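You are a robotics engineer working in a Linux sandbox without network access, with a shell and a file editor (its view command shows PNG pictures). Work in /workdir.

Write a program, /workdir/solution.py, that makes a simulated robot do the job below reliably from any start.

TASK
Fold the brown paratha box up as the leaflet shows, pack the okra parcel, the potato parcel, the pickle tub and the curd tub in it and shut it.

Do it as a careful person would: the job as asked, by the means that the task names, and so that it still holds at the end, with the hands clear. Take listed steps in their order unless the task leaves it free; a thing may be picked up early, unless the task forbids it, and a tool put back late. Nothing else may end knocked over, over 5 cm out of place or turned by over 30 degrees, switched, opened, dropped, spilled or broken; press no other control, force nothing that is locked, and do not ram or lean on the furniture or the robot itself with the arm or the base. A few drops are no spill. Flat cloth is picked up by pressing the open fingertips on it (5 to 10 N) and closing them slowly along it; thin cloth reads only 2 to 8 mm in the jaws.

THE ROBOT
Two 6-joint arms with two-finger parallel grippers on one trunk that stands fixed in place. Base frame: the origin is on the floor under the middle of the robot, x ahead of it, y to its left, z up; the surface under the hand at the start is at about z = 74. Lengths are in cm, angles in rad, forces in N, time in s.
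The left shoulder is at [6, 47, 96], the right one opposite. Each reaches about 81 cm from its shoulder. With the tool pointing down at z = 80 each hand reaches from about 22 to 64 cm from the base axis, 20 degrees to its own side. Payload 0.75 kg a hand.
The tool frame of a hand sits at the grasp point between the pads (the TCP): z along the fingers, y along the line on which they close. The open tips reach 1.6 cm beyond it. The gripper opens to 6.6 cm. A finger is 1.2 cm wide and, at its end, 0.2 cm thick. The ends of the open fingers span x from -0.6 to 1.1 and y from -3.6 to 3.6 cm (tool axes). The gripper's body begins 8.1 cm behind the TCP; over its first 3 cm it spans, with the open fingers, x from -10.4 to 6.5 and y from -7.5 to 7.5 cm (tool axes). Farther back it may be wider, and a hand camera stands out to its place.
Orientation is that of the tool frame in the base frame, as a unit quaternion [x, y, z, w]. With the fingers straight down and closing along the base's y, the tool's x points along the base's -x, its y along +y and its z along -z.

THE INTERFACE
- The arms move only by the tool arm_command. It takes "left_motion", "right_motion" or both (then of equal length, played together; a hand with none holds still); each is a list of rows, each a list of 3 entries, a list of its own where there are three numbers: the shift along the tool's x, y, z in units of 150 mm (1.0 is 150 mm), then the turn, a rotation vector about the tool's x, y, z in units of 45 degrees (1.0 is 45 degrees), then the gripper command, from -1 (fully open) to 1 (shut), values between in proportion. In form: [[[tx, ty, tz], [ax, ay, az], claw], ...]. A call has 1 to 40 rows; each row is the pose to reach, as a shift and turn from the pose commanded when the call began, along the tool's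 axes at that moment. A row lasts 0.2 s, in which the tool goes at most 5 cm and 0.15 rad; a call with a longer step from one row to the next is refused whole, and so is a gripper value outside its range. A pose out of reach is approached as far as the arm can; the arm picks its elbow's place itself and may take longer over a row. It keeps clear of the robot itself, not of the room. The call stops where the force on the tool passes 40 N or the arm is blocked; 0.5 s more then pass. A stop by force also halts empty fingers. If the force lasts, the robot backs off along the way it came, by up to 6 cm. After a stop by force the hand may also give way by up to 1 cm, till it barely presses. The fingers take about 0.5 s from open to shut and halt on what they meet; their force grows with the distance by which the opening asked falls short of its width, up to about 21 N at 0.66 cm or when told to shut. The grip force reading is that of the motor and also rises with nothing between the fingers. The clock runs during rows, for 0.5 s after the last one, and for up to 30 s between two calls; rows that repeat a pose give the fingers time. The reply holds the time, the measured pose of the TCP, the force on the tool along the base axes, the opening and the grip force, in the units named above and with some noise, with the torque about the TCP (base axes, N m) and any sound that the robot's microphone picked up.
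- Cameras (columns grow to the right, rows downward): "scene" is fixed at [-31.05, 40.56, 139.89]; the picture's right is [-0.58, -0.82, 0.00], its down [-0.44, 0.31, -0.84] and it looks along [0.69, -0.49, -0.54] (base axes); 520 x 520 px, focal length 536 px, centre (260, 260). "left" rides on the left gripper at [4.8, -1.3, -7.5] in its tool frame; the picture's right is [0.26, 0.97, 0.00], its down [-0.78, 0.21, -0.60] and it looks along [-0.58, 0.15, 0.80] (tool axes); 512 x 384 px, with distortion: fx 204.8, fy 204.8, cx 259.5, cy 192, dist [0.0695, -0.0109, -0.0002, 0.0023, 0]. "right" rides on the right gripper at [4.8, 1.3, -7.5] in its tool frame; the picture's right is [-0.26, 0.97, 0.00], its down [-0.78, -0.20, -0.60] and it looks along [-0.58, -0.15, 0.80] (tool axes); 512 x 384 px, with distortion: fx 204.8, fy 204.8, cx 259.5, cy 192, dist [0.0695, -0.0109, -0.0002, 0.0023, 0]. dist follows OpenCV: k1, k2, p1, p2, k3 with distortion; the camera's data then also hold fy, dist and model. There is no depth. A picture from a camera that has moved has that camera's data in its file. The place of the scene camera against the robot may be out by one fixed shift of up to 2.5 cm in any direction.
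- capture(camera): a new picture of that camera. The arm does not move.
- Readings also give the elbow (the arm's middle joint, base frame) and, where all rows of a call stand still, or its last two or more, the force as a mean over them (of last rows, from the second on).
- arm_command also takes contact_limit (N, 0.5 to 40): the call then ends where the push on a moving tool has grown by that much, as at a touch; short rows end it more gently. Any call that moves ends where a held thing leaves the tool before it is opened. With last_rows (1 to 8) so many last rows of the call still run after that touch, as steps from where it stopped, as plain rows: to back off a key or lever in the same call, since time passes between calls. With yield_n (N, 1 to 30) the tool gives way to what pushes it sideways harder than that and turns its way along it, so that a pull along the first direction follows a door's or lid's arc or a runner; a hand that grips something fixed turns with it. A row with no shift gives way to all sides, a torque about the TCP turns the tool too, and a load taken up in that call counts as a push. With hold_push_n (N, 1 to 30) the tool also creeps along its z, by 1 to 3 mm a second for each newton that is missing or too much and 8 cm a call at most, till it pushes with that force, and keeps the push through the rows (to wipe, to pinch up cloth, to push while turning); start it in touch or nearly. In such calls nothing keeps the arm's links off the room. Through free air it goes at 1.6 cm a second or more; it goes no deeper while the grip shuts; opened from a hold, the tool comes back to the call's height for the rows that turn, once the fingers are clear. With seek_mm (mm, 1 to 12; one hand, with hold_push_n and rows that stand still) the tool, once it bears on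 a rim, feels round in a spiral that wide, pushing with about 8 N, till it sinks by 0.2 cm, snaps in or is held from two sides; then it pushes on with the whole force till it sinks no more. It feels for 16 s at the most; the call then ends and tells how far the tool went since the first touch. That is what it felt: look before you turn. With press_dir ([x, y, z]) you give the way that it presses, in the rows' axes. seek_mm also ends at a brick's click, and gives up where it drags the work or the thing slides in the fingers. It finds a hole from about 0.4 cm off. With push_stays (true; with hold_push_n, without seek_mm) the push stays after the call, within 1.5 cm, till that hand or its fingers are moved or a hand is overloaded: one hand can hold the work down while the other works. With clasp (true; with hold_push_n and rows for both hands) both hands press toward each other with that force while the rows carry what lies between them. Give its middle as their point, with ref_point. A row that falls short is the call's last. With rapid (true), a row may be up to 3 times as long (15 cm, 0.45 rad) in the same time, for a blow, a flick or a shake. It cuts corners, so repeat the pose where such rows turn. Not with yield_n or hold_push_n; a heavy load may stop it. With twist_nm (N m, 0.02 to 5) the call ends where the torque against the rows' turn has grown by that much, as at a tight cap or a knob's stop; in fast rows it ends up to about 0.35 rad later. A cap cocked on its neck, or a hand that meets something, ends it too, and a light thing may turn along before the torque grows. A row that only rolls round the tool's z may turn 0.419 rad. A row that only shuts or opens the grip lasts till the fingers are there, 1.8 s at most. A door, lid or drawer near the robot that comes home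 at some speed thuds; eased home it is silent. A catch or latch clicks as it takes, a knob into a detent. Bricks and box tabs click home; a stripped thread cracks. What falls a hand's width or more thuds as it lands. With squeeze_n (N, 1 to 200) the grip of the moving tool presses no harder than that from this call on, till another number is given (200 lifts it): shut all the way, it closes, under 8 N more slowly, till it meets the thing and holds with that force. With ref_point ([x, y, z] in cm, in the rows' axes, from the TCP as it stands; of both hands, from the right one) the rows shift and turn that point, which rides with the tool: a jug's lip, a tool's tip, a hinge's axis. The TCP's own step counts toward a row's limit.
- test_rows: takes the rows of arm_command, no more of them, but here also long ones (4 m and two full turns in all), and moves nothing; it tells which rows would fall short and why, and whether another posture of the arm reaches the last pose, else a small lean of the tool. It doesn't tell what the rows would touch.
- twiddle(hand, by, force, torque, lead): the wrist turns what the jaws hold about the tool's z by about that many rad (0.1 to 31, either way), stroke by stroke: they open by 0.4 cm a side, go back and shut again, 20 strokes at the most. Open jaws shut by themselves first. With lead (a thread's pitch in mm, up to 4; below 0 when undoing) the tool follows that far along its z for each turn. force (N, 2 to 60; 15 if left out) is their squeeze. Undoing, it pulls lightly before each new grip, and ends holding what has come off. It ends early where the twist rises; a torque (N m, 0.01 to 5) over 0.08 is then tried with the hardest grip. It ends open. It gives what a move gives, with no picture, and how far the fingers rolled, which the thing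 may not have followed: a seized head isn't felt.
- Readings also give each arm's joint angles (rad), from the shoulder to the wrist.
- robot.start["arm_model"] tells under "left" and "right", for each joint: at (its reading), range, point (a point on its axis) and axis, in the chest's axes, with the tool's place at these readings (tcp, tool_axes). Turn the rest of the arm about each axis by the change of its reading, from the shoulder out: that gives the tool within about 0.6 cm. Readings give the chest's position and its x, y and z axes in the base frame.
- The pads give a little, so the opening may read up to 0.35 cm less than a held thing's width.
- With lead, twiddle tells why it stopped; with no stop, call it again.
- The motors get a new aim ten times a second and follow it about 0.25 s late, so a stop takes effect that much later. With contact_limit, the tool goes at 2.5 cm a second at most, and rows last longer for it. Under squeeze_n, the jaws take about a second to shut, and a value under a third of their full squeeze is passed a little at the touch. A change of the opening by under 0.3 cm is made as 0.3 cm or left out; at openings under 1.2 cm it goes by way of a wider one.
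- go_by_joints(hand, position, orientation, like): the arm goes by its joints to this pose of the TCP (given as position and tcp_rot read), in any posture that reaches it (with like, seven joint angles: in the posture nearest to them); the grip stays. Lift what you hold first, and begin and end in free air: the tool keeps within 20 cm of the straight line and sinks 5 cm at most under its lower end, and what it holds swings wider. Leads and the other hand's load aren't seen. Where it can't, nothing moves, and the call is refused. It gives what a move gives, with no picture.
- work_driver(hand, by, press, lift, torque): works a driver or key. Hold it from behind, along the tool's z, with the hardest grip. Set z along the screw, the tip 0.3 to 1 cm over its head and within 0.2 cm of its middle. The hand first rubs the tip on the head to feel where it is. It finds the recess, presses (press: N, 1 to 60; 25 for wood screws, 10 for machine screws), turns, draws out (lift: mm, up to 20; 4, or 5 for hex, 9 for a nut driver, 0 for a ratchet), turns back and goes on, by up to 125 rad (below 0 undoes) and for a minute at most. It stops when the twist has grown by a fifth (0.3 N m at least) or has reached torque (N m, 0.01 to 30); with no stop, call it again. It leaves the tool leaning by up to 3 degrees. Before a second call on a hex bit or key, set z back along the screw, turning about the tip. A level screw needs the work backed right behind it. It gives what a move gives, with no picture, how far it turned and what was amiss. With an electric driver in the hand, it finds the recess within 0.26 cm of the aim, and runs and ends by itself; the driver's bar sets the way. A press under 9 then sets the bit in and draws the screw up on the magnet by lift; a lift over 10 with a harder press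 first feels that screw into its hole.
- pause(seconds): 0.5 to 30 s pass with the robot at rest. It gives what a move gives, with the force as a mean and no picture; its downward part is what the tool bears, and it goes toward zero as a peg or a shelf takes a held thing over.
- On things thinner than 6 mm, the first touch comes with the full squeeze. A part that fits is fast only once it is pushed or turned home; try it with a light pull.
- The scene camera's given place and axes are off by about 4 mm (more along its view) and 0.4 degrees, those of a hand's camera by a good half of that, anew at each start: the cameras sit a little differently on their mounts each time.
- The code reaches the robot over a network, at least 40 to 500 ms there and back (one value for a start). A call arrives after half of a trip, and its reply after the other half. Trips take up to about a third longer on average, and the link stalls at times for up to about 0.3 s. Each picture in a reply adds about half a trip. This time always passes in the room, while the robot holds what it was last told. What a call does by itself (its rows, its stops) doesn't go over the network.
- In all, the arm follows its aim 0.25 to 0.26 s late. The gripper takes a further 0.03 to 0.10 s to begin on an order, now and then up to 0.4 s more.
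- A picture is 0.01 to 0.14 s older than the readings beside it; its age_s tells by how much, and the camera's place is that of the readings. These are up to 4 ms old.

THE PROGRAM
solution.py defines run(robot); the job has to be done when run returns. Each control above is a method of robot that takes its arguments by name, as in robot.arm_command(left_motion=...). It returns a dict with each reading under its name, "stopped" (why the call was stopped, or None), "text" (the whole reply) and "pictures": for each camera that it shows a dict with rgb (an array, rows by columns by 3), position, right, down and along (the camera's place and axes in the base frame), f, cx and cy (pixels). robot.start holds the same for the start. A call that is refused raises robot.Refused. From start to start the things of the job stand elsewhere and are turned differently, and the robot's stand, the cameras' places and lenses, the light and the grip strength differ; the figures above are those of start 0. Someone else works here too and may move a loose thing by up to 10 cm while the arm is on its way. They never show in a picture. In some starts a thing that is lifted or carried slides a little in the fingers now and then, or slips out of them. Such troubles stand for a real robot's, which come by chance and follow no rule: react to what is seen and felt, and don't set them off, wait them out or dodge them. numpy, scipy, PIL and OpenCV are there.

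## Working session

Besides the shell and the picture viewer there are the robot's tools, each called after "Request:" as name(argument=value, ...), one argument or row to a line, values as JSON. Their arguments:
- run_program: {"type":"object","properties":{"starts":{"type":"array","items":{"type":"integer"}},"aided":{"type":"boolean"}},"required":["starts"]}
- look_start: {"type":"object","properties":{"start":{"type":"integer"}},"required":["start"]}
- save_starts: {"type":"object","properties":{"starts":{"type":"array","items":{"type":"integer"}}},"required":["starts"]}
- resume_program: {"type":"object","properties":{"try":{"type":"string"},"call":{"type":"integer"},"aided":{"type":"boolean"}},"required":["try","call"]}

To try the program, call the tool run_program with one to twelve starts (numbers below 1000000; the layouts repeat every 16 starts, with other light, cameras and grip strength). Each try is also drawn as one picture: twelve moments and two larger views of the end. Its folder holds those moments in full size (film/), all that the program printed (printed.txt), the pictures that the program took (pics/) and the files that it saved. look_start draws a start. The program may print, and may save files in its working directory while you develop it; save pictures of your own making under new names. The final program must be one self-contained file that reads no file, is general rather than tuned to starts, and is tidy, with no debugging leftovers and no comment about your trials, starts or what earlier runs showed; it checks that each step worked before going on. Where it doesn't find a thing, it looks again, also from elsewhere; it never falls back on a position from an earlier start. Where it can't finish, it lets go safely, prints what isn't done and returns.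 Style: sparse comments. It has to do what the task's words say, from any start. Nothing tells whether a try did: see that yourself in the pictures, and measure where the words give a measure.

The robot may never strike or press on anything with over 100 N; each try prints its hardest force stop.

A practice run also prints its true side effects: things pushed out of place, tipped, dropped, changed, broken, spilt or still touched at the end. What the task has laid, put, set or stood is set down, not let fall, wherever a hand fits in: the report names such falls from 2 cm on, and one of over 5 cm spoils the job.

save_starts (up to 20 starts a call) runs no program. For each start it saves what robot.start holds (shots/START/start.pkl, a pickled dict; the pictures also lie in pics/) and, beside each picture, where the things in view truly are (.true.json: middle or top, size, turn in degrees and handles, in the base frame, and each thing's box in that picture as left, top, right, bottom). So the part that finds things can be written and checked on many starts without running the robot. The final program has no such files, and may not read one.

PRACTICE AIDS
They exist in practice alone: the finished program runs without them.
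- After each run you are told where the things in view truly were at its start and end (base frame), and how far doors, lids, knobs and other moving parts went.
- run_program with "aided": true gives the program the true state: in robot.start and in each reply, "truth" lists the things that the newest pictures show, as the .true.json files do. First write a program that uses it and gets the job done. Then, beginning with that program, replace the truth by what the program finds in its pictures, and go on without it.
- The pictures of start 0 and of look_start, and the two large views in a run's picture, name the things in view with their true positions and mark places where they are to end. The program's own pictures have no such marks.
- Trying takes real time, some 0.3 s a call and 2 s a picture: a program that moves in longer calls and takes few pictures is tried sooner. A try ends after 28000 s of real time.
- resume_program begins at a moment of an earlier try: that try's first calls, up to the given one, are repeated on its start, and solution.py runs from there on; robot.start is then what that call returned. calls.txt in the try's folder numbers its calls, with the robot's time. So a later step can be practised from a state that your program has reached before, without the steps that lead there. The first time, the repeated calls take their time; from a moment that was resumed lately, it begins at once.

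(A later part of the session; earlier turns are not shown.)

```bash
cd /workdir/src; cat see.py eyes.py room.py
```

```text
def box_panels():
    """name: (parent, point on the hinge, direction in which it lies flat, outline), in the axes of the box floor."""
    def both(*half):
        return list(half) + [(-x, y) for x, y in half[::-1]]

    panels = {
        "floor": (None, (0, 0), (0, 0), both((9.6, -9.95), (9.6, 9.95))),
        "front wall": ("floor", (0, 9.95), (0, 1), both((9.55, 9.95), (9.55, 15.15))),
        "wall top": ("front wall", (0, 15.15), (0, 1), both((9.24, 15.15), (9.24, 15.6))),
        "inner wall": ("wall top", (0, 15.6), (0, 1), both((9.24, 15.6), (9.24, 20.69))),
        "back wall": ("floor", (0, -9.95), (0, -1), both((9.55, -15.23), (9.55, -9.95))),
        "lid": ("back wall", (0, -15.23), (0, -1), both((9.24, -34.45), (9.24, -15.23))),
        "lid flap": ("lid", (0, -34.45), (0, -1), both((7.7, -38.94), (9.0, -34.45))),
    }
    for s, side in ((1, "left"), (-1, "right")):
        def mirrored(*points):
            return [(s * x, y) for x, y in points][::s]

        panels[side + " side"] = ("floor", (9.6 * s, 0), (s, 0), mirrored((9.6, -9.7), (14.79, -9.7), (14.79, 9.7), (9.6, 9.7)))
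        panels[side + " front ear"] = (side + " side", (0, 9.7), (0, 1),
                                       mirrored((9.8, 9.7), (14.79, 9.7), (14.79, 13.5), (13.67, 15.71), (9.8, 15.71)))
        panels[side + " back ear"] = (side + " side", (0, -9.7), (0, -1),
                                      mirrored((9.8, -15.45), (13.67, -15.45), (14.79, -13.5), (14.79, -9.7), (9.8, -9.7)))
        panels[side + " lid wing"] = ("lid", (9.24 * s, 0), (s, 0), mirrored(
            (9.24, -34.04), (13.76, -32.22), (13.76, -20.6), (12.16, -17.66), (10.56, -16.04), (9.24, -15.65)))
    return panels


class Card:
    """The box as hinged panels. Its state is x, y, lift, two tilts and the heading, then each hinge's angle."""

    PANELS = box_panels()
    NAMES = list(PANELS)

    def __init__(self):
        self.state, self.locked = np.zeros(5 + len(self.NAMES)), []
        self.hinges = [(self.NAMES.index(parent), vec(*point, 0), np.cross(vec(*out, 0), UP))
                       for parent, point, out, _ in self.PANELS.values() if parent]
        self.outlines = [np.array([(x, y, 0.0) for x, y in panel[3]]) for panel in self.PANELS.values()]
        self.bounds = np.zeros((len(self.NAMES), 6, 3))
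        edges, faces = [], []
        for k, corners in enumerate(self.outlines):
            for j, (a, b) in enumerate(zip(corners, np.roll(corners, -1, 0))):
                along, length = unit(b - a), np.linalg.norm(b - a)
                self.bounds[k, j] = along[1], -along[0], along[0] * a[1] - along[1] * a[0]
                hinged = [i for i, (parent, point, axis) in enumerate(self.hinges, 1) if k in (i, parent)
                          and np.linalg.norm(np.cross(a - point, axis)) + np.linalg.norm(np.cross(b - point, axis)) < 0.05]
                if hinged in ([], [k]):
                    edges += [(k, bool(hinged), *(a + s * along), *along) for s in np.arange(0.3, length - 0.2, 0.5)]
            grid = np.mgrid[-15:15:1.0, -39:21:1.0, 1:2].reshape(3, -1).T + (0.5, 0.3, 0)
            faces += [(k, x, y, 0) for x, y, _ in grid[(grid @ self.bounds[k, :len(corners)].T < -0.4).all(1)]]
        edges += [(0, 0, s * x, 9.51, 0, 1, 0, 0) for s in (1, -1) for x in np.arange(4, 7, 0.5)]
        edges, faces = np.array(edges), np.array(faces)
        tabs = (edges[:, 3] > 20.68) & (np.abs(np.abs(edges[:, 2]) - 5.35) < 1.75)
        edges[tabs, 3] += 0.2
        self.edge_panel, self.creased, self.edge, self.tangent = edges[:, 0].astype(int), edges[:, 1] > 0, edges[:, 2:5], edges[:, 5:]
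        self.face_panel, self.face = faces[:, 0].astype(int), faces[:, 1:]

    def index(self, name):
        return 5 + self.NAMES.index(name)

    def __getitem__(self, name):
        return math.degrees(self.state[self.index(name)])

    def __setitem__(self, name, angle):
        self.state[self.index(name)] = math.radians(angle)

    @property
    def centre(self):
        return vec(*self.state[:2], TABLE)

    @property
    def heading(self):
        return wrap(self.state[5])

    def at(self, x, y, z=0.0):
        return self.centre + self.towards(x, y, z)

    def towards(self, x, y, z=0.0):
        return rot_z(self.heading) @ vec(x, y, z)

    @property
    def place(self):
        return vec(*self.state[:2], self.heading)

    def posed(self, place=None, angles=()):
        """A copy of the box at another place (x, y, heading) or with other angles."""
        other = copy.copy(self)
        other.state = self.state.copy()
        other.state[[0, 1, 5]] = self.place if place is None else place
        for name in angles:
            other[name] = angles[name]
        return other

    def rim(self):
        return self.placed(self.edge_panel[::4], self.edge[::4])

    def frames(self, state=None):
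        state = self.state if state is None else state
        R, t = [rot((state[3], state[4], 0)) @ rot_z(state[5])], [state[:3] + (0, 0, TABLE + 0.1)]
        for (parent, point, axis), angle in zip(self.hinges, state[6:]):
            R.append(R[parent] @ rot(axis * angle))
            t.append(t[parent] + (R[parent] - R[-1]) @ point)
        return np.array(R), np.array(t)

    def placed(self, panel, points, state=None):
        R, t = self.frames(state)
        return np.einsum("...ij,...j->...i", R[panel], points) + t[panel]

    def hidden(self, points, eye, state):
        R, t = self.frames(state)
        a, b = np.einsum("kij,ki->kj", R, eye - t)[:, None], (points - t[:, None]) @ R
        hit = a + (b - a) * (a[..., 2:] / (a[..., 2:] - b[..., 2:] + 1e-12))
        hit[..., 2] = 1
        inside = (hit @ self.bounds.transpose(0, 2, 1) <= 1e-9).all(2)
        return (inside & (a[..., 2] * b[..., 2] < 0) & (np.abs(b[..., 2]) > 0.12)).any(0)

    def outline_in(self, view, state):
        """The edge points in view: which they are, their pixels and normals, and the pixels that each stands for."""
        points = self.placed(self.edge_panel, self.edge, state)
        pixels = view.project(points)
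        along = view.project(self.placed(self.edge_panel, self.edge + 0.5 * self.tangent, state)) - pixels
        length = np.linalg.norm(along, axis=1) + 1e-9
        seen = (view.sample(view.clear, pixels) > 0.5) & (points[:, 0] > TRUNK + 0.5)
        seen &= ~(self.creased & (np.abs(state[5 + self.edge_panel]) < 0.5))
        seen[seen] = ~self.hidden(points[seen], view.p, state)
        return np.flatnonzero(seen), pixels[seen], along[seen, ::-1] * (1, -1) / length[seen, None], length[seen]

    def score(self, view, state):
        """How well a state explains the picture: edges where it has them, and card where its faces are."""
        which, pixels, normals, length = self.outline_in(view, state)
        edge = view.edge_profile(pixels, normals, vec(-1.2, 0, 1.2)).max(1)
        edge = edge ** 2 / (edge ** 2 + 0.04 ** 2)
        crowd = np.zeros(np.add(view.clear.shape, 2) // 2, np.float32)
        np.add.at(crowd, tuple(np.round(pixels[:, ::-1].T / 2).astype(int)), length)
        length = length * np.minimum(0.11 * np.maximum(length, 6) / view.sample(cv2.GaussianBlur(crowd, (7, 7), 1.2), pixels / 2), 1)
        faces = view.card_at(self.placed(self.face_panel, self.face, state))
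        return (edge - np.where(self.creased[which], 0.15, 0.4)) @ length + 4 * np.minimum(faces, 0).sum()

    def refine(self, view, state, spread, windows, first=None):
        """Draws the edges onto those of the picture; `spread` tells how far each part of the state may be off `first`."""
        free, first = np.flatnonzero(spread), state if first is None else first
        for window in windows:
            which, pixels, normals, _ = self.outline_in(view, state)
            offsets = np.linspace(-window, window, int(4 * window) + 1)
            profile = view.edge_profile(pixels, normals, offsets)
            best = (profile / (1 + (offsets / window) ** 2)).argmax(1)
            strength = profile[np.arange(len(best)), best]
            found = (strength > 0.03) & (best > 0) & (best < len(offsets) - 1)
            which, normals, goal = which[found], normals[found], (pixels + offsets[best, None] * normals)[found]

            def misfit(s):
                return ((view.project(self.placed(self.edge_panel[which], self.edge[which], s)) - goal) * normals).sum(1)

            error, scale = misfit(state), max(0.7, window / 4)
            slopes = np.array([misfit(state + d) - error for d in 1e-4 * np.eye(len(state))[free]]).T / 1e-4
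            prior, step = (4 * scale / spread[free]) ** 2, np.zeros(len(free))
            for k in range(6):
                weight = np.minimum(strength[found] / 0.08, 1) / (1 + ((error + slopes @ step) / scale / (1 + 2 / 2 ** k)) ** 2)
                step = -np.linalg.solve(slopes.T * weight @ slopes + np.diag(prior), slopes.T * weight @ error + prior * (state - first)[free])
            state = state.copy()
            state[free] += step
        good = np.abs(misfit(state)) < 1.2
        return state, (which[good], goal[good], normals[good]), good.sum() / max(len(pixels), 1)

    def search(self, views, state, turn, reach):
        """The place where the card's outline, cast on the table, covers most of the brown in the pictures."""
        cell, half = 0.5, 90
        size = half + int(reach / cell)
        grid = np.mgrid[-size:size + 1, -size:size + 1, 0:1].reshape(3, -1).T * cell + (state[0], state[1], TABLE)
        brown = sum(view.card_at(grid) for view in views).reshape(2 * size + 1, -1)
        best, eye = (-np.inf, state), views[0].p
        for angle in np.radians(np.arange(-turn, turn + 1, 2.5)):
            trial = state + angle * np.eye(len(state))[5]
            shadow = np.zeros((2 * half + 1,) * 2, np.float32)
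            for k, corners in enumerate(self.outlines):
                rays = self.placed(k, corners, trial) - eye
                cast = eye + rays * ((TABLE - eye[2]) / np.minimum(rays[:, 2:], -3))
                cv2.fillConvexPoly(shadow, np.round((cast[:, 1::-1] - state[1::-1]) / cell + half).astype(np.int32), 1.0)
            _, top, _, (j, i) = cv2.minMaxLoc(cv2.matchTemplate(brown.astype(np.float32), shadow, cv2.TM_CCORR))
            if top > best[0]:
                trial[:2] += (vec(i, j) + half - size) * cell
                best = top, trial
        return best[1]

    def doubt(self, state):
        """What it costs a state, in the units of the score, to differ from what was expected."""
        return 50 * np.minimum(np.abs(state - self.state)[6:], 0.4).sum() + 4 * min(np.linalg.norm((state - self.state)[:2]), 4)

    def scan(self, view, state, name, low, high):
        trials = np.tile(state, (len(range(low, high + 1, 4)) + 1, 1))
        trials[1:, self.index(name)] = np.radians(range(low, high + 1, 4))
        return max(trials, key=lambda trial: self.score(view, trial) - self.doubt(trial))

    def track(self, view, unsure):
        """Updates the state from a picture; `unsure` gives the range of each hinge that has been worked on.
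        Returns the share of the edges in view that were found."""
        spread = np.r_[3, 3, 0, 0, 0, 0.2, np.full(len(self.hinges), 0.03)]
        spread[[self.index(name) for name in self.locked]] = 0
        spread[[self.index(name) for name in unsure]] = 0.12
        results = []
        for windows in ((7, 5), (20, 14, 9, 5), None):
            if not windows and max(result[:2] for result in results)[1] > 0.93:
                break
            state = self.state if windows else self.search([view], self.state, 30, 13)
            state = self.refine(view, state, spread * (np.arange(len(spread)) < 6), windows or (14, 9, 5))[0]
            if any(np.abs(state - result[3]).max() < 0.1 for result in results):
                continue
            start = state
            for _ in range(2 if unsure else 1):
                for name, (low, high) in unsure.items():
                    state = self.scan(view, state, name, low, high)
                first = np.where(np.abs(state - self.state) < 0.2, self.state, state)
                state, _, share = self.refine(view, state, spread, (7, 4, 3, 2), first)
            results.append((self.score(view, state) - self.doubt(state), share, state, start))
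        _, share, self.state, _ = max(results, key=lambda result: result[0])
        return share


class View:
    """A picture of a hand's camera, rid of its distortion, with the camera's true place."""

    FINGERS = ([(194, 166), (200, 180), (160, 383), (0, 383), (0, 246)], [(328, 132), (511, 138), (511, 383), (462, 383), (328, 150)])

    def __init__(self, picture, arm, tints):
        self.arm, self.joints = arm, picture["joints"]
        u, _, vt = np.linalg.svd(np.column_stack([picture["right"], picture["down"], picture["along"]]))
        self.read = np.array(picture["position"], float), u @ vt
        self.place()
        self.focal, self.middle = vec(picture["f"], picture["fy"]), vec(picture["cx"], picture["cy"])
        K = np.array([[self.focal[0], 0, self.middle[0]], [0, self.focal[1], self.middle[1]], [0, 0, 1]])
        raw = np.asarray(picture["rgb"], np.uint8)
        maps = cv2.initUndistortRectifyMap(K, np.array(picture["dist"], float), None, K, raw.shape[1::-1], cv2.CV_32FC1)
        self.rgb = cv2.remap(raw, *maps, cv2.INTER_CUBIC, borderMode=cv2.BORDER_REPLICATE)
        clear = np.ones(raw.shape[:2], np.uint8)
        for finger in np.array(self.FINGERS):
            cv2.fillPoly(clear, [finger if picture["camera"] == "right" else finger * (-1, 1) + (516, 0)], 0)
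        clear = self.open = cv2.remap(cv2.erode(clear, np.ones((21, 21))), *maps, cv2.INTER_NEAREST)

        logs = np.log(cv2.GaussianBlur(self.rgb.astype(np.float32), (0, 0), 0.8) + 4)
        light, red, yellow = logs.mean(2), logs[..., 0] - logs[..., 1], logs[..., 1] - logs[..., 2]
        lit = (clear > 0) & (light > 3.7)
        tints += np.histogram2d(red[lit], yellow[lit], 100, [(-0.3, 0.7)] * 2)[0]
        counts = cv2.GaussianBlur(tints, (0, 0), 2)
        tint = np.add(np.unravel_index((counts[25:, 22:] * counts[:-25, :-22]).argmax(), (75, 78)), (25.5, 22.5)) / 100 - 0.3
        red, yellow = red - float(tint[0]), yellow - float(tint[1])
        warmth = red + yellow
        card = (warmth > -0.2) & (warmth < 0.55) & (np.abs(red - 0.7 * yellow) < 0.14)
        light -= np.median(light[card & lit]) if (card & lit).sum() > 2000 else np.median(light[lit]) + 0.15
        dark = cv2.morphologyEx(np.uint8(light < -1.0), cv2.MORPH_OPEN, np.ones((7, 7)))
        self.clear = np.int8(cv2.erode(clear, np.ones((5, 5)), borderValue=0) > cv2.dilate(dark, np.ones((11, 11))))
        self.evidence = np.where(card, self.clear, -self.clear)
        off = np.hypot(*(cv2.GaussianBlur(c, (0, 0), 1) for c in (red + 0.25, yellow + 0.22)))
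        self.bare = self.clear * (off < 0.06) * (light < 0.4)

        near = cv2.dilate(cv2.medianBlur(np.uint8(card), 3), np.ones((5, 5))) * np.float32(self.clear)
        slopes = [[cv2.Sobel(c, cv2.CV_32F, *d, scale=0.125) for d in ((1, 0), (0, 1))] for c in (light, 1.2 * warmth)]
        self.tensor = [cv2.GaussianBlur(sum(s[i] * s[j] for s in slopes), (0, 0), 0.9) * near for i, j in ((0, 0), (0, 1), (1, 1))]
        self.colours = light, red, yellow

    def slim(self):
        """Keeps only what the map of the table is made of."""
        self.rgb = self.tensor = self.colours = None

    def place(self, error=None):
        self.p, self.R = self.arm.camera(self.joints, *self.read, error)

    def project(self, points):
        q = (points - self.p) @ self.R
        return np.where(q[..., 2:] > 1, q[..., :2] / np.maximum(q[..., 2:], 1) * self.focal + self.middle, -1e3)

    def cast(self, pixels, height):
        """Where the rays through these pixels meet a level plane."""
        flat = (np.asarray(pixels, float) - self.middle) / self.focal
        rays = np.concatenate([flat, np.ones_like(flat[..., :1])], -1) @ self.R.T
        return self.p + rays * (height - self.p[2]) / np.minimum(rays[..., 2:], -1e-3)

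    @staticmethod
    def sample(image, pixels):
        return map_coordinates(image, [pixels[..., 1], pixels[..., 0]], np.float32, order=1)

    def card_at(self, points):
        """1 where card is seen, -1 where something else is, and 0 where the robot is in the way."""
        return self.sample(self.evidence, self.project(points)) * (points[..., 0] > TRUNK + 0.5)

    def edge_profile(self, pixels, normals, offsets):
        along = pixels[:, None] + offsets[:, None] * normals[:, None]
        xx, xy, yy = (self.sample(image, along) for image in self.tensor)
        x, y = normals[:, :1], normals[:, 1:]
        return np.sqrt(np.maximum(x * x * xx + 2 * x * y * xy + y * y * yy, 0))


class Eyes:
    """Keeps track of the box with the hand cameras, and learns from the flat blank where the hands truly are."""

    SPREAD = np.repeat([0.08, 0.08, 0.01, 0.7, 0.005, 0.3], 3)

    def __init__(self, rig):
        self.rig, self.card = rig, Card()
        self.tints = {hand: np.zeros((100, 100)) for hand in HANDS}

    def view(self, hand):
        return View(self.rig.look(hand), self.rig.arms[hand], self.tints[hand])

    @staticmethod
    def facing(p, target, roll):
        """The orientation at p that has the target in the clear part of the picture."""
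        return axes(target - p, rot_z(math.radians(roll))[:, 1]) @ rot_y(0.2)

    def find_blank(self):
        views = [self.view(hand) for hand in HANDS[::-1]]
        self.card.state[:2] = 38, -20
        self.card.state = self.card.search(views, self.card.state, 70, 35)

    def stations(self, hand, count):
        """Poses from which to look at the blank, as unlike each other as may be, in a short tour."""
        rig, target = self.rig, self.card.at(0, -4 if hand == "right" else 6)
        options = []
        for x, y, z, roll in itertools.product((27, 34, 41), range(-21, 43, 7), (91, 101), range(-90, 91, 45)):
            p = vec(x, target[1] + y, z)
            R = self.facing(p, target, roll)
            q = rig.arms[hand].joints_for(p, R)[0]
            if rig.arms[hand].slack(p, R) > 0.5 and abs(q[3]) < 1.4 and R[2, 2] < -0.62:
                options.append((p, R, q * (2, 2, 2, 1, 1, 0.6)))
        if len(options) < count:
            raise Trouble("the %s hand cannot get a good look at the blank" % hand)
        joints = np.array([q for _, _, q in options])
        chosen = [np.linalg.norm(joints - joints.mean(0), axis=1).argmin()]
        while len(chosen) < count:
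            chosen.append(np.linalg.norm(joints[:, None] - joints[chosen], axis=2).min(1).argmax())
        tour = [chosen.pop(0)]
        while chosen:
            tour.append(chosen.pop(np.linalg.norm(joints[chosen] - joints[tour[-1]], axis=1).argmin()))
        return [options[k][:2] for k in tour]

    def sighting(self, view):
        """The blank's edge points in a picture whose camera may be off by some degrees."""
        card = self.card
        spread = np.r_[3, 3, 2, 0.1, 0.1, 0.1, np.zeros(len(card.hinges))]
        fits = [card.refine(view, state, spread, (24, 18, 12, 8, 5, 3, 2, 2))
                for state in (card.state, card.search([view], card.state, 30, 13))]
        state, points, share = max(fits, key=lambda fit: card.score(view, fit[0]))
        return (view, *points) if share > 0.7 and len(points[0]) > 80 else None

    def adjust(self, sightings):
        """Fits the arms' errors and the blank's place to the sightings; tells if they agree."""
        card, arms = self.card, list(self.rig.arms.values())
        spread = np.r_[self.SPREAD, self.SPREAD, 20, 20, 1]

        def state(x):
            return card.state + x[36:] @ np.eye(len(card.state))[[0, 1, 5]]

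        def misfit(x):
            points, parts = card.placed(card.edge_panel, card.edge, state(x)), [x / spread]
            for view, which, goal, normals in sightings:
                view.place(x[:36].reshape(2, 18)[arms.index(view.arm)])
                parts.append(((view.project(points[which]) - goal) * normals).sum(1) * 10 / math.sqrt(len(which)))
            return parts

        fit = least_squares(lambda x: np.concatenate(misfit(x)), np.r_[arms[0].error, arms[1].error, 0, 0, 0],
                            x_scale=np.minimum(spread, 1), max_nfev=15, ftol=1e-4)
        self.misfits = [np.linalg.norm(part) for part in misfit(fit.x)]
        agree = max(self.misfits) < 8
        if agree:
            arms[0].error, arms[1].error, card.state = fit.x[:18], fit.x[18:36], state(fit.x)
        return agree

    def calibrate(self):
        """Has each hand look at the blank from all round; begins anew if the blank was moved meanwhile."""
        rig = self.rig
        for _ in range(3):
            self.find_blank()
            sightings, views = [], []
            for hand, other in (HANDS[::-1], HANDS):
                rig.park(other)
                seen = 0
                for p, R in self.stations(hand, 9):
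                    rig.fly(hand, p, R)
                    views.append(self.view(hand))
                    sighting = self.sighting(views[-1])
                    views[-1].slim()
                    if sighting and self.adjust(sightings + [sighting]):
                        sightings.append(sighting)
                        seen += 1
                if seen < 7:
                    break
            else:
                for view in views:
                    view.place()
                return views
        raise Trouble("the hand cameras did not see the blank well enough")


class Room:
    """A map of the table: its near edge, and how far each place is from what stands on it."""

    CELLS = np.mgrid[0:101, -100:61, TABLE:TABLE + 1].transpose(1, 2, 3, 0)[:, :, 0]
    HAND = np.vstack([Arm.BODY, [(0.4, 3.5, 1.6), (0.4, -3.5, 1.6), (0.4, 5, -3), (0.4, -5, -3)]])

    def __init__(self, views, card):
        seen, bare, brown = (sum(view.sample(getattr(view, kind), view.project(self.CELLS)) > 0.5 for view in views)
                             for kind in ("clear", "bare", "evidence"))
        table = bare > 0.3 * seen
        under = card.hidden((self.CELLS - UP).reshape(-1, 3), card.at(0, 0, 1e4), card.state).reshape(seen.shape)
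        free = table | ((cv2.dilate(np.uint8(under), np.ones((5, 5))) > 0) & (bare + brown > 0.5 * seen))
        self.edge = np.median(cv2.medianBlur(np.uint8(free), 3)[:, 30:130].argmax(0))
        free[:int(self.edge) + 3] = True
        free = cv2.morphologyEx(cv2.medianBlur(np.uint8(free), 3), cv2.MORPH_CLOSE, np.ones((3, 3)))
        free = cv2.morphologyEx(free, cv2.MORPH_OPEN, np.ones((5, 5))) > 0
        self.distance = np.where(free, distance_transform_edt(free) - 0.5, 0.5 - distance_transform_edt(~free))

    def clearance(self, points):
        """Takes things to rise from their outline no more steeply than the leaflet's stand."""
        level = map_coordinates(self.distance, [points[..., 0], points[..., 1] + 100], order=1, mode="nearest")
        return (level + 0.73 * (points[..., 2] - TABLE)).min(-1)

    def hand_slack(self, arm, p, R):
        points = p[..., None, :] + self.HAND @ R.swapaxes(-1, -2)
        backed = np.where(points[..., 2] < TABLE + 0.6, points[..., 0] - self.edge - 1, np.inf).min(-1)
        return np.minimum.reduce([arm.slack(p, R), self.clearance(points) - 0.5, backed])

    def box_slack(self, points):
        off_trunk = np.where(points[..., 2] > TABLE + 0.7, points[..., 0] - TRUNK - 1.2, np.inf).min(-1)
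        return np.minimum.reduce([self.clearance(points) - 0.5, off_trunk, points[..., 0].mean(-1) - self.edge - 3.5])
```

```bash
cd /workdir/src; cat shop.py job.py
```

```text
class Balked(Exception):
    """A hand was stopped on its way."""


class Crease:
    """Hand poses at a crease of the box; `out` points along the flat flap. One fingertip is inside, one outside."""

    def __init__(self, card, point, out, side, skew=0):
        self.point, self.out, self.side, self.skew = card.at(*point), card.towards(*out), side, skew

    def offset(self, finger, gap):
        return vec(0.4 - np.clip(self.skew / 20, -0.5, 0.5), -finger * self.side * gap / 2, 1.55)

    def pose(self, finger, along, height, lean, gap, ask=None):
        """The inner (-1) or outer (1) fingertip, or their middle (0), at this place."""
        upright = axes(-UP, -self.side * self.out) @ rot_y(math.radians(self.skew))
        R = rot(np.cross(self.out, UP) * math.radians(lean)) @ upright
        return self.point + along * self.out + height * UP - R @ self.offset(finger, gap), R, gap if ask is None else ask

    def between(self, outer, inner, less=0.0):
        span = np.subtract(outer, inner)
        gap = np.linalg.norm(span)
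        return self.pose(1, *outer, math.degrees(math.atan2(span[1], span[0])), gap, max(0.01, gap - less))


class Work:
    """A step on the box, with the hand poses and box shapes that it needs. The first pose is the one to look from."""

    hand, tries = "right", 4
    options, shapes, unsure = [(0,)], [{}], {}

    def __init__(self, shop):
        self.shop, self.rig, self.card = shop, shop.rig, shop.card
        self.handicap = dict.fromkeys(self.options, 0.0)
        self.trim = np.zeros(3)

    def cost(self, option):
        return self.handicap[option] + abs(option[0]) / 25

    def liking(self, places):
        return 0.0

    def setback(self):
        return 0.3

    def lookouts(self, *option):
        return self.poses(self.card, *option)[:1]

    def check(self, option):
        self.shop.hover(self, option)
        return self.done()

    def go(self, *ways, hand=None, **options):
        if not self.rig.go(hand or self.hand, *ways, **options):
            raise Balked

    def move(self, *ways, hand=None, **options):
        if not self.rig.move(hand or self.hand, *ways, **options):
            raise Balked

    def tip(self, k, finger):
        p, R = self.rig.pose(self.hand)
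        d = p + R @ k.offset(finger, self.rig.gap(self.hand)) - k.point
        return d @ k.out, d[2]

    def bear(self, k, ways, want, gain=0.0, **options):
        """Follows waypoints while the inner fingertip presses; the push is trimmed towards the wanted force."""
        rig = self.rig
        done = rig.move(self.hand, *ways, step=1.0, turn=0.06, push=want + self.trim, at=k.offset(-1, rig.gap(self.hand)), **options)
        if done:
            self.trim = self.trim + gain * np.clip(want + rig.force(self.hand), -8, 8)
        return done


class Drag(Work):
    """Takes a raised side by its faces and slides the box."""

    options = list(itertools.product((0, 15, -15), (0, 5, -5), (1, -1)))

    def cost(self, option):
        raised = self.card["left side" if option[2] > 0 else "right side"] > 55
        return super().cost(option) + abs(option[1]) / 10 + (option[2] < 0) / 2 if raised else np.inf

    def poses(self, card, skew, along, sign):
        k = Crease(card, (9.6 * sign, along), (sign, 0), sign, skew)
        return [("right", *k.pose(0, 0, height, 0, 5)[:2]) for height in (13, 1.5)]

    def lookouts(self, *option):
        (hand, p, R), _ = self.poses(self.card, *option)
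        return [(hand, p + self.card.towards(-aside * option[2], 0, 3), R) for aside in (8, 4, 0)]

    def along(self, places, option):
        return [self.poses(self.card.posed(place), *option)[1] for place in places]

    def do(self, place, skew, along, sign):
        rig, card, name = self.rig, self.card, "left side" if sign > 0 else "right side"
        k = Crease(card, (9.6 * sign, along), (sign, 0), sign, skew)
        middle = 2.6 * math.cos(math.radians(card[name]))
        self.go(k.pose(0, middle, 7.5, 0, 5), k.pose(0, middle, 1.5, 0, 5), squeeze_n=200)
        self.move(k.pose(0, 0, 1.5, 0, 0.3, 0), step=0.4)
        rig.grip(self.hand, 0)
        ways = [pose[1:] for pose in self.along(np.linspace(card.place, place, 5)[1:], (skew, along, sign))]
        self.shop.touched({name: (50, 100)})
        self.go(*ways, step=2.0, turn=0.06)
        card.state[[0, 1, 5]] = place
        rig.grip(self.hand, 5)
        self.move((ways[-1][0] + 7 * UP, ways[-1][1]))


class Shop:
    """Brings the box to where a step can be done, looks at it, and has the step done until it shows."""

    PLACES = np.mgrid[24:53:1.0, -44:-3:1.5, -0.7:0.71:0.07].reshape(3, -1).T

    def __init__(self, rig, eyes, room):
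        self.rig, self.eyes, self.card, self.room = rig, eyes, eyes.card, room
        self.unsure, self.fresh = {}, False

    @property
    def over(self):
        """A height at which the hands pass over the box."""
        return max(self.card.rim()[:, 2].max() + 5.5, TABLE + 11)

    def reach(self, poses, places):
        """By about how many cm the hands can pass through these poses, shifted and turned by each of the places."""
        turn, shift = rot_z(places[:, 2]), places * (1, 1, 0)
        slack, spins = np.full(len(places), 2.0), {hand: np.zeros(len(places)) for hand in HANDS}
        for hand, p, R in poses:
            live, arm = slack > -2, self.rig.arms[hand]
            p, R = turn[live] @ p + shift[live], turn[live] @ R
            spin = arm.joints_for(p, R)[0][:, 5]
            wound, spins[hand][live] = np.abs(spin - spins[hand][live]) > math.pi, spin
            slack[live] = np.minimum(slack[live], np.where(wound, -5, self.room.hand_slack(arm, p, R)))
        return slack

    def slack(self, work, option, places):
        return self.reach(work.poses(self.card.posed(np.zeros(3)), *option), places)

    def room_for(self, shapes, places):
        rims = np.vstack([self.card.posed(np.zeros(3), shape).rim()[::2] for shape in shapes])
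        return self.room.box_slack(rims @ rot_z(places[:, 2]).swapaxes(1, 2) + (places * (1, 1, 0))[:, None])

    def rate(self, work, places):
        """The best option for each place, with its slack and its merit."""
        slack = np.array([self.slack(work, option, places) for option in work.options])
        merit = np.minimum(slack, 0.7 + 0.4 * (slack - 0.7)) + 3 * np.minimum(slack - 0.2, 0)
        merit -= np.array([work.cost(option) for option in work.options])[:, None]
        best, each = merit.argmax(0), np.arange(len(places))
        return best, slack[best, each], merit[best, each]

    def plan(self, work):
        """Where to slide the box for a step and how to hold it for that; None if it is best left where it is."""
        here, drag = self.card.place[None], Drag(self)
        (_, (slack,), (merit,)), room = self.rate(work, here), self.room_for(work.shapes, here)[0]
        if min(slack, room + 0.5) > 0 and merit + work.liking(here) > -1.2:
            return None
        start = np.array([self.slack(drag, option, here)[0] - 10 * np.isinf(drag.cost(option)) for option in drag.options])
        if start.max() < -1:
            return None
        drag.options = [option for option, slack in zip(drag.options, start) if slack >= min(start.max(), 0.3)]
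        rooms = self.room_for([{}] + work.shapes, self.PLACES)
        places, rooms = self.PLACES[rooms > -1], rooms[rooms > -1]
        _, _, merits = self.rate(work, places)
        holds, _, holding = self.rate(drag, places)
        merits += work.liking(places) + 3 * np.minimum(rooms - 0.5, 0) + 0.3 * np.minimum(rooms, 2.5) + np.minimum(holding, 0)
        merits -= np.linalg.norm((places - here) * (1, 1, 20), axis=1) / 40
        least = min(self.room_for([{}], here)[0], 0) - 0.3
        for k in np.argsort(-merits)[:1500]:
            if merits[k] < merit + work.liking(here) + 3 * min(room, 0) + 0.5:
                break
            way, hold = np.linspace(here[0], places[k], 9), drag.options[holds[k]]
            if self.room_for([{}], way[1:]).min() > least:
                if self.reach(drag.along(way, hold), np.zeros((1, 3))) > min(start.max(), 0) - 0.3:
                    return places[k], hold
        return None

    def vantage(self, hand, target, wish):
        """The pose nearest to a wished place from which a hand's camera faces the target."""
        ps = wish + np.mgrid[-12:13:3, -12:13:3, 0:1].reshape(3, -1).T
        options = [(p, self.eyes.facing(p, target, roll), roll) for p in ps for roll in range(-90, 91, 30)]
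        p, R, roll = (np.array(column) for column in zip(*options))
        slack = np.minimum(self.room.hand_slack(self.rig.arms[hand], p, R), 10 * (-0.55 - R[:, 2, 2]))
        best = (20 * np.minimum(slack - 1, 0) - np.linalg.norm(p - wish, axis=1) - np.abs(roll) / 20).argmax()
        return p[best], R[best]

    def fly(self, hand, p, R, gap=FULL_GAP):
        if not self.rig.fly(hand, p, R, gap, self.over):
            raise Balked

    def touched(self, hinges):
        self.unsure.update(hinges)
        self.fresh = False

    def track(self, hand):
        return self.card.track(self.eyes.view(hand), {name: span for name, span in self.unsure.items() if name not in self.card.locked})

    def watch(self, hand):
        """Updates the box from a hand's camera; looks from elsewhere if it is not plainly where it was thought to be."""
        card, was = self.card, self.card.state.copy()
        share = self.track(hand)
        if share < 0.7 or np.abs((card.state - was)[[0, 1, 5]] * (1, 1, 8)).max() > 3:
            sign = 1 if hand == "left" else -1
            for aside in ((-6, 10 * sign), (4, 14 * sign), (-8, 0), None):
                if aside is None:
                    raise Trouble("the box was lost from sight")
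                if share < 0.55:
                    card.state = was.copy()
                wish = vec(*(card.centre[:2] + aside), max(self.over + 4, TABLE + 24))
                self.fly(hand, *self.vantage(hand, card.at(0, -3), wish))
                share = self.track(hand)
                if share >= 0.55:
                    break
        self.unsure, self.fresh = {}, True

    def lookout(self, work, option):
        poses = work.lookouts(*option)
        return next((pose for pose in poses if self.room.hand_slack(self.rig.arms[pose[0]], *pose[1:]) > 0.2), poses[-1])

    def hover(self, work, option):
        """Looks at the box from near where the hand is going to work, unless it has just done so."""
        for attempt in range(3):
            hand, p, R = self.lookout(work, option)
            p0, R0 = self.rig.goal(hand)
            self.rig.park(HANDS[hand == "left"], self.over)
            if np.linalg.norm(p - p0) > 4 or np.linalg.norm(rotvec(R0.T @ R)) > 0.45:
                self.fly(hand, p, R)
                self.fresh = False
            if self.fresh or attempt == 2:
                return
            self.watch(hand)

    def approach(self, work):
        for attempt in range(4):
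            plan = self.plan(work) if attempt < 3 else None
            if plan:
                drag = Drag(self)
                self.hover(drag, plan[1])
                drag.do(plan[0], *plan[1])
            option = work.options[self.rate(work, self.card.place[None])[0][0]]
            before = self.slack(work, option, self.card.place[None])[0]
            if before > -1.5:
                self.hover(work, option)
                if self.slack(work, option, self.card.place[None])[0] > min(before, 0.3) - 0.6:
                    return option
        raise Trouble("there is no place for the box at which the hands reach to " + work.title)

    def withdraw(self):
        """Lets go and lifts both hands off the box."""
        for hand in HANDS:
            p, R = self.rig.pose(hand)
            if p[2] < self.over - 1:
                gap = min(self.rig.gap(hand) + 1.5, FULL_GAP)
                self.rig.move(hand, *[(p, R, gap)] * 3)
                back = p - 4 * R[:, 2]
                self.rig.move(hand, (back, R), (vec(*back[:2], max(self.over, back[2])), R), step=2)

    def carry_out(self, work):
        for _ in range(work.tries):
            try:
                option = self.approach(work)
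                self.touched(work.unsure)
                work.do(*option)
                if work.check(option):
                    return
                work.handicap[option] += work.setback()
            except Balked:
                self.fresh = False
                self.withdraw()
        raise Trouble("could not " + work.title)


class Job:
    def __init__(self, robot):
        self.rig = Rig(robot)
        self.eyes = Eyes(self.rig)
        self.shop = None
        self.steps = [self.survey, self.sides, self.ears, self.inner_wall, self.front_wall, self.roll, self.lid_flaps,
                      self.back_ears, self.back_wall, self.pack, self.shut]

    def survey(self):
        views = self.eyes.calibrate()
        self.shop = Shop(self.rig, self.eyes, Room(views, self.eyes.card))

    def easiest_first(self, works):
        shop = self.shop
        while works:
            here = shop.card.place[None]
            work = max(works, key=lambda w: shop.rate(w, here)[2][0] + 3 * min(shop.room_for(w.shapes, here)[0], 0))
            shop.carry_out(work)
            works.remove(work)

    def sides(self):
        self.easiest_first([Fold(self.shop, name + " side", (9.6 * s, 0), (s, 0), s, 5.19, 158, 77, (2, -2, -5, 5))
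                            for name, s in (("left", 1), ("right", -1))])

    def ears(self):
        self.easiest_first([Ear(self.shop, sx, sy) for sx in (-1, 1) for sy in (1, -1)])

    def inner_wall(self):
        self.shop.carry_out(Fold(self.shop, "inner wall", (0, 15.375), (0, 1), -1, 5.315, 152, 65, (-2, 0, 2)))

    def front_wall(self):
        self.shop.carry_out(FrontWall(self.shop))

    def roll(self):
        self.shop.carry_out(Roll(self.shop))

    def lid_flaps(self):
        works = [Fold(self.shop, name + " lid wing", (9.24 * s, -26.5), (s, 0), s, 4.52, 174, 88, (0, 2, -2))
                 for name, s in (("left", 1), ("right", -1))]
        self.easiest_first(works + [Fold(self.shop, "lid flap", (0, -34.45), (0, -1), 1, 4.49, 120, 55, (0, 2, -2))])

    def back_ears(self):
        self.shop.carry_out(BackEars(self.shop))

    def back_wall(self):
        self.shop.carry_out(BackWall(self.shop))

    def pack(self):
        self.shop.carry_out(Pack(self.shop, order()))

    def shut(self):
        self.shop.carry_out(Shut(self.shop))
        for hand in HANDS:
            self.rig.park(hand, self.shop.over)
```

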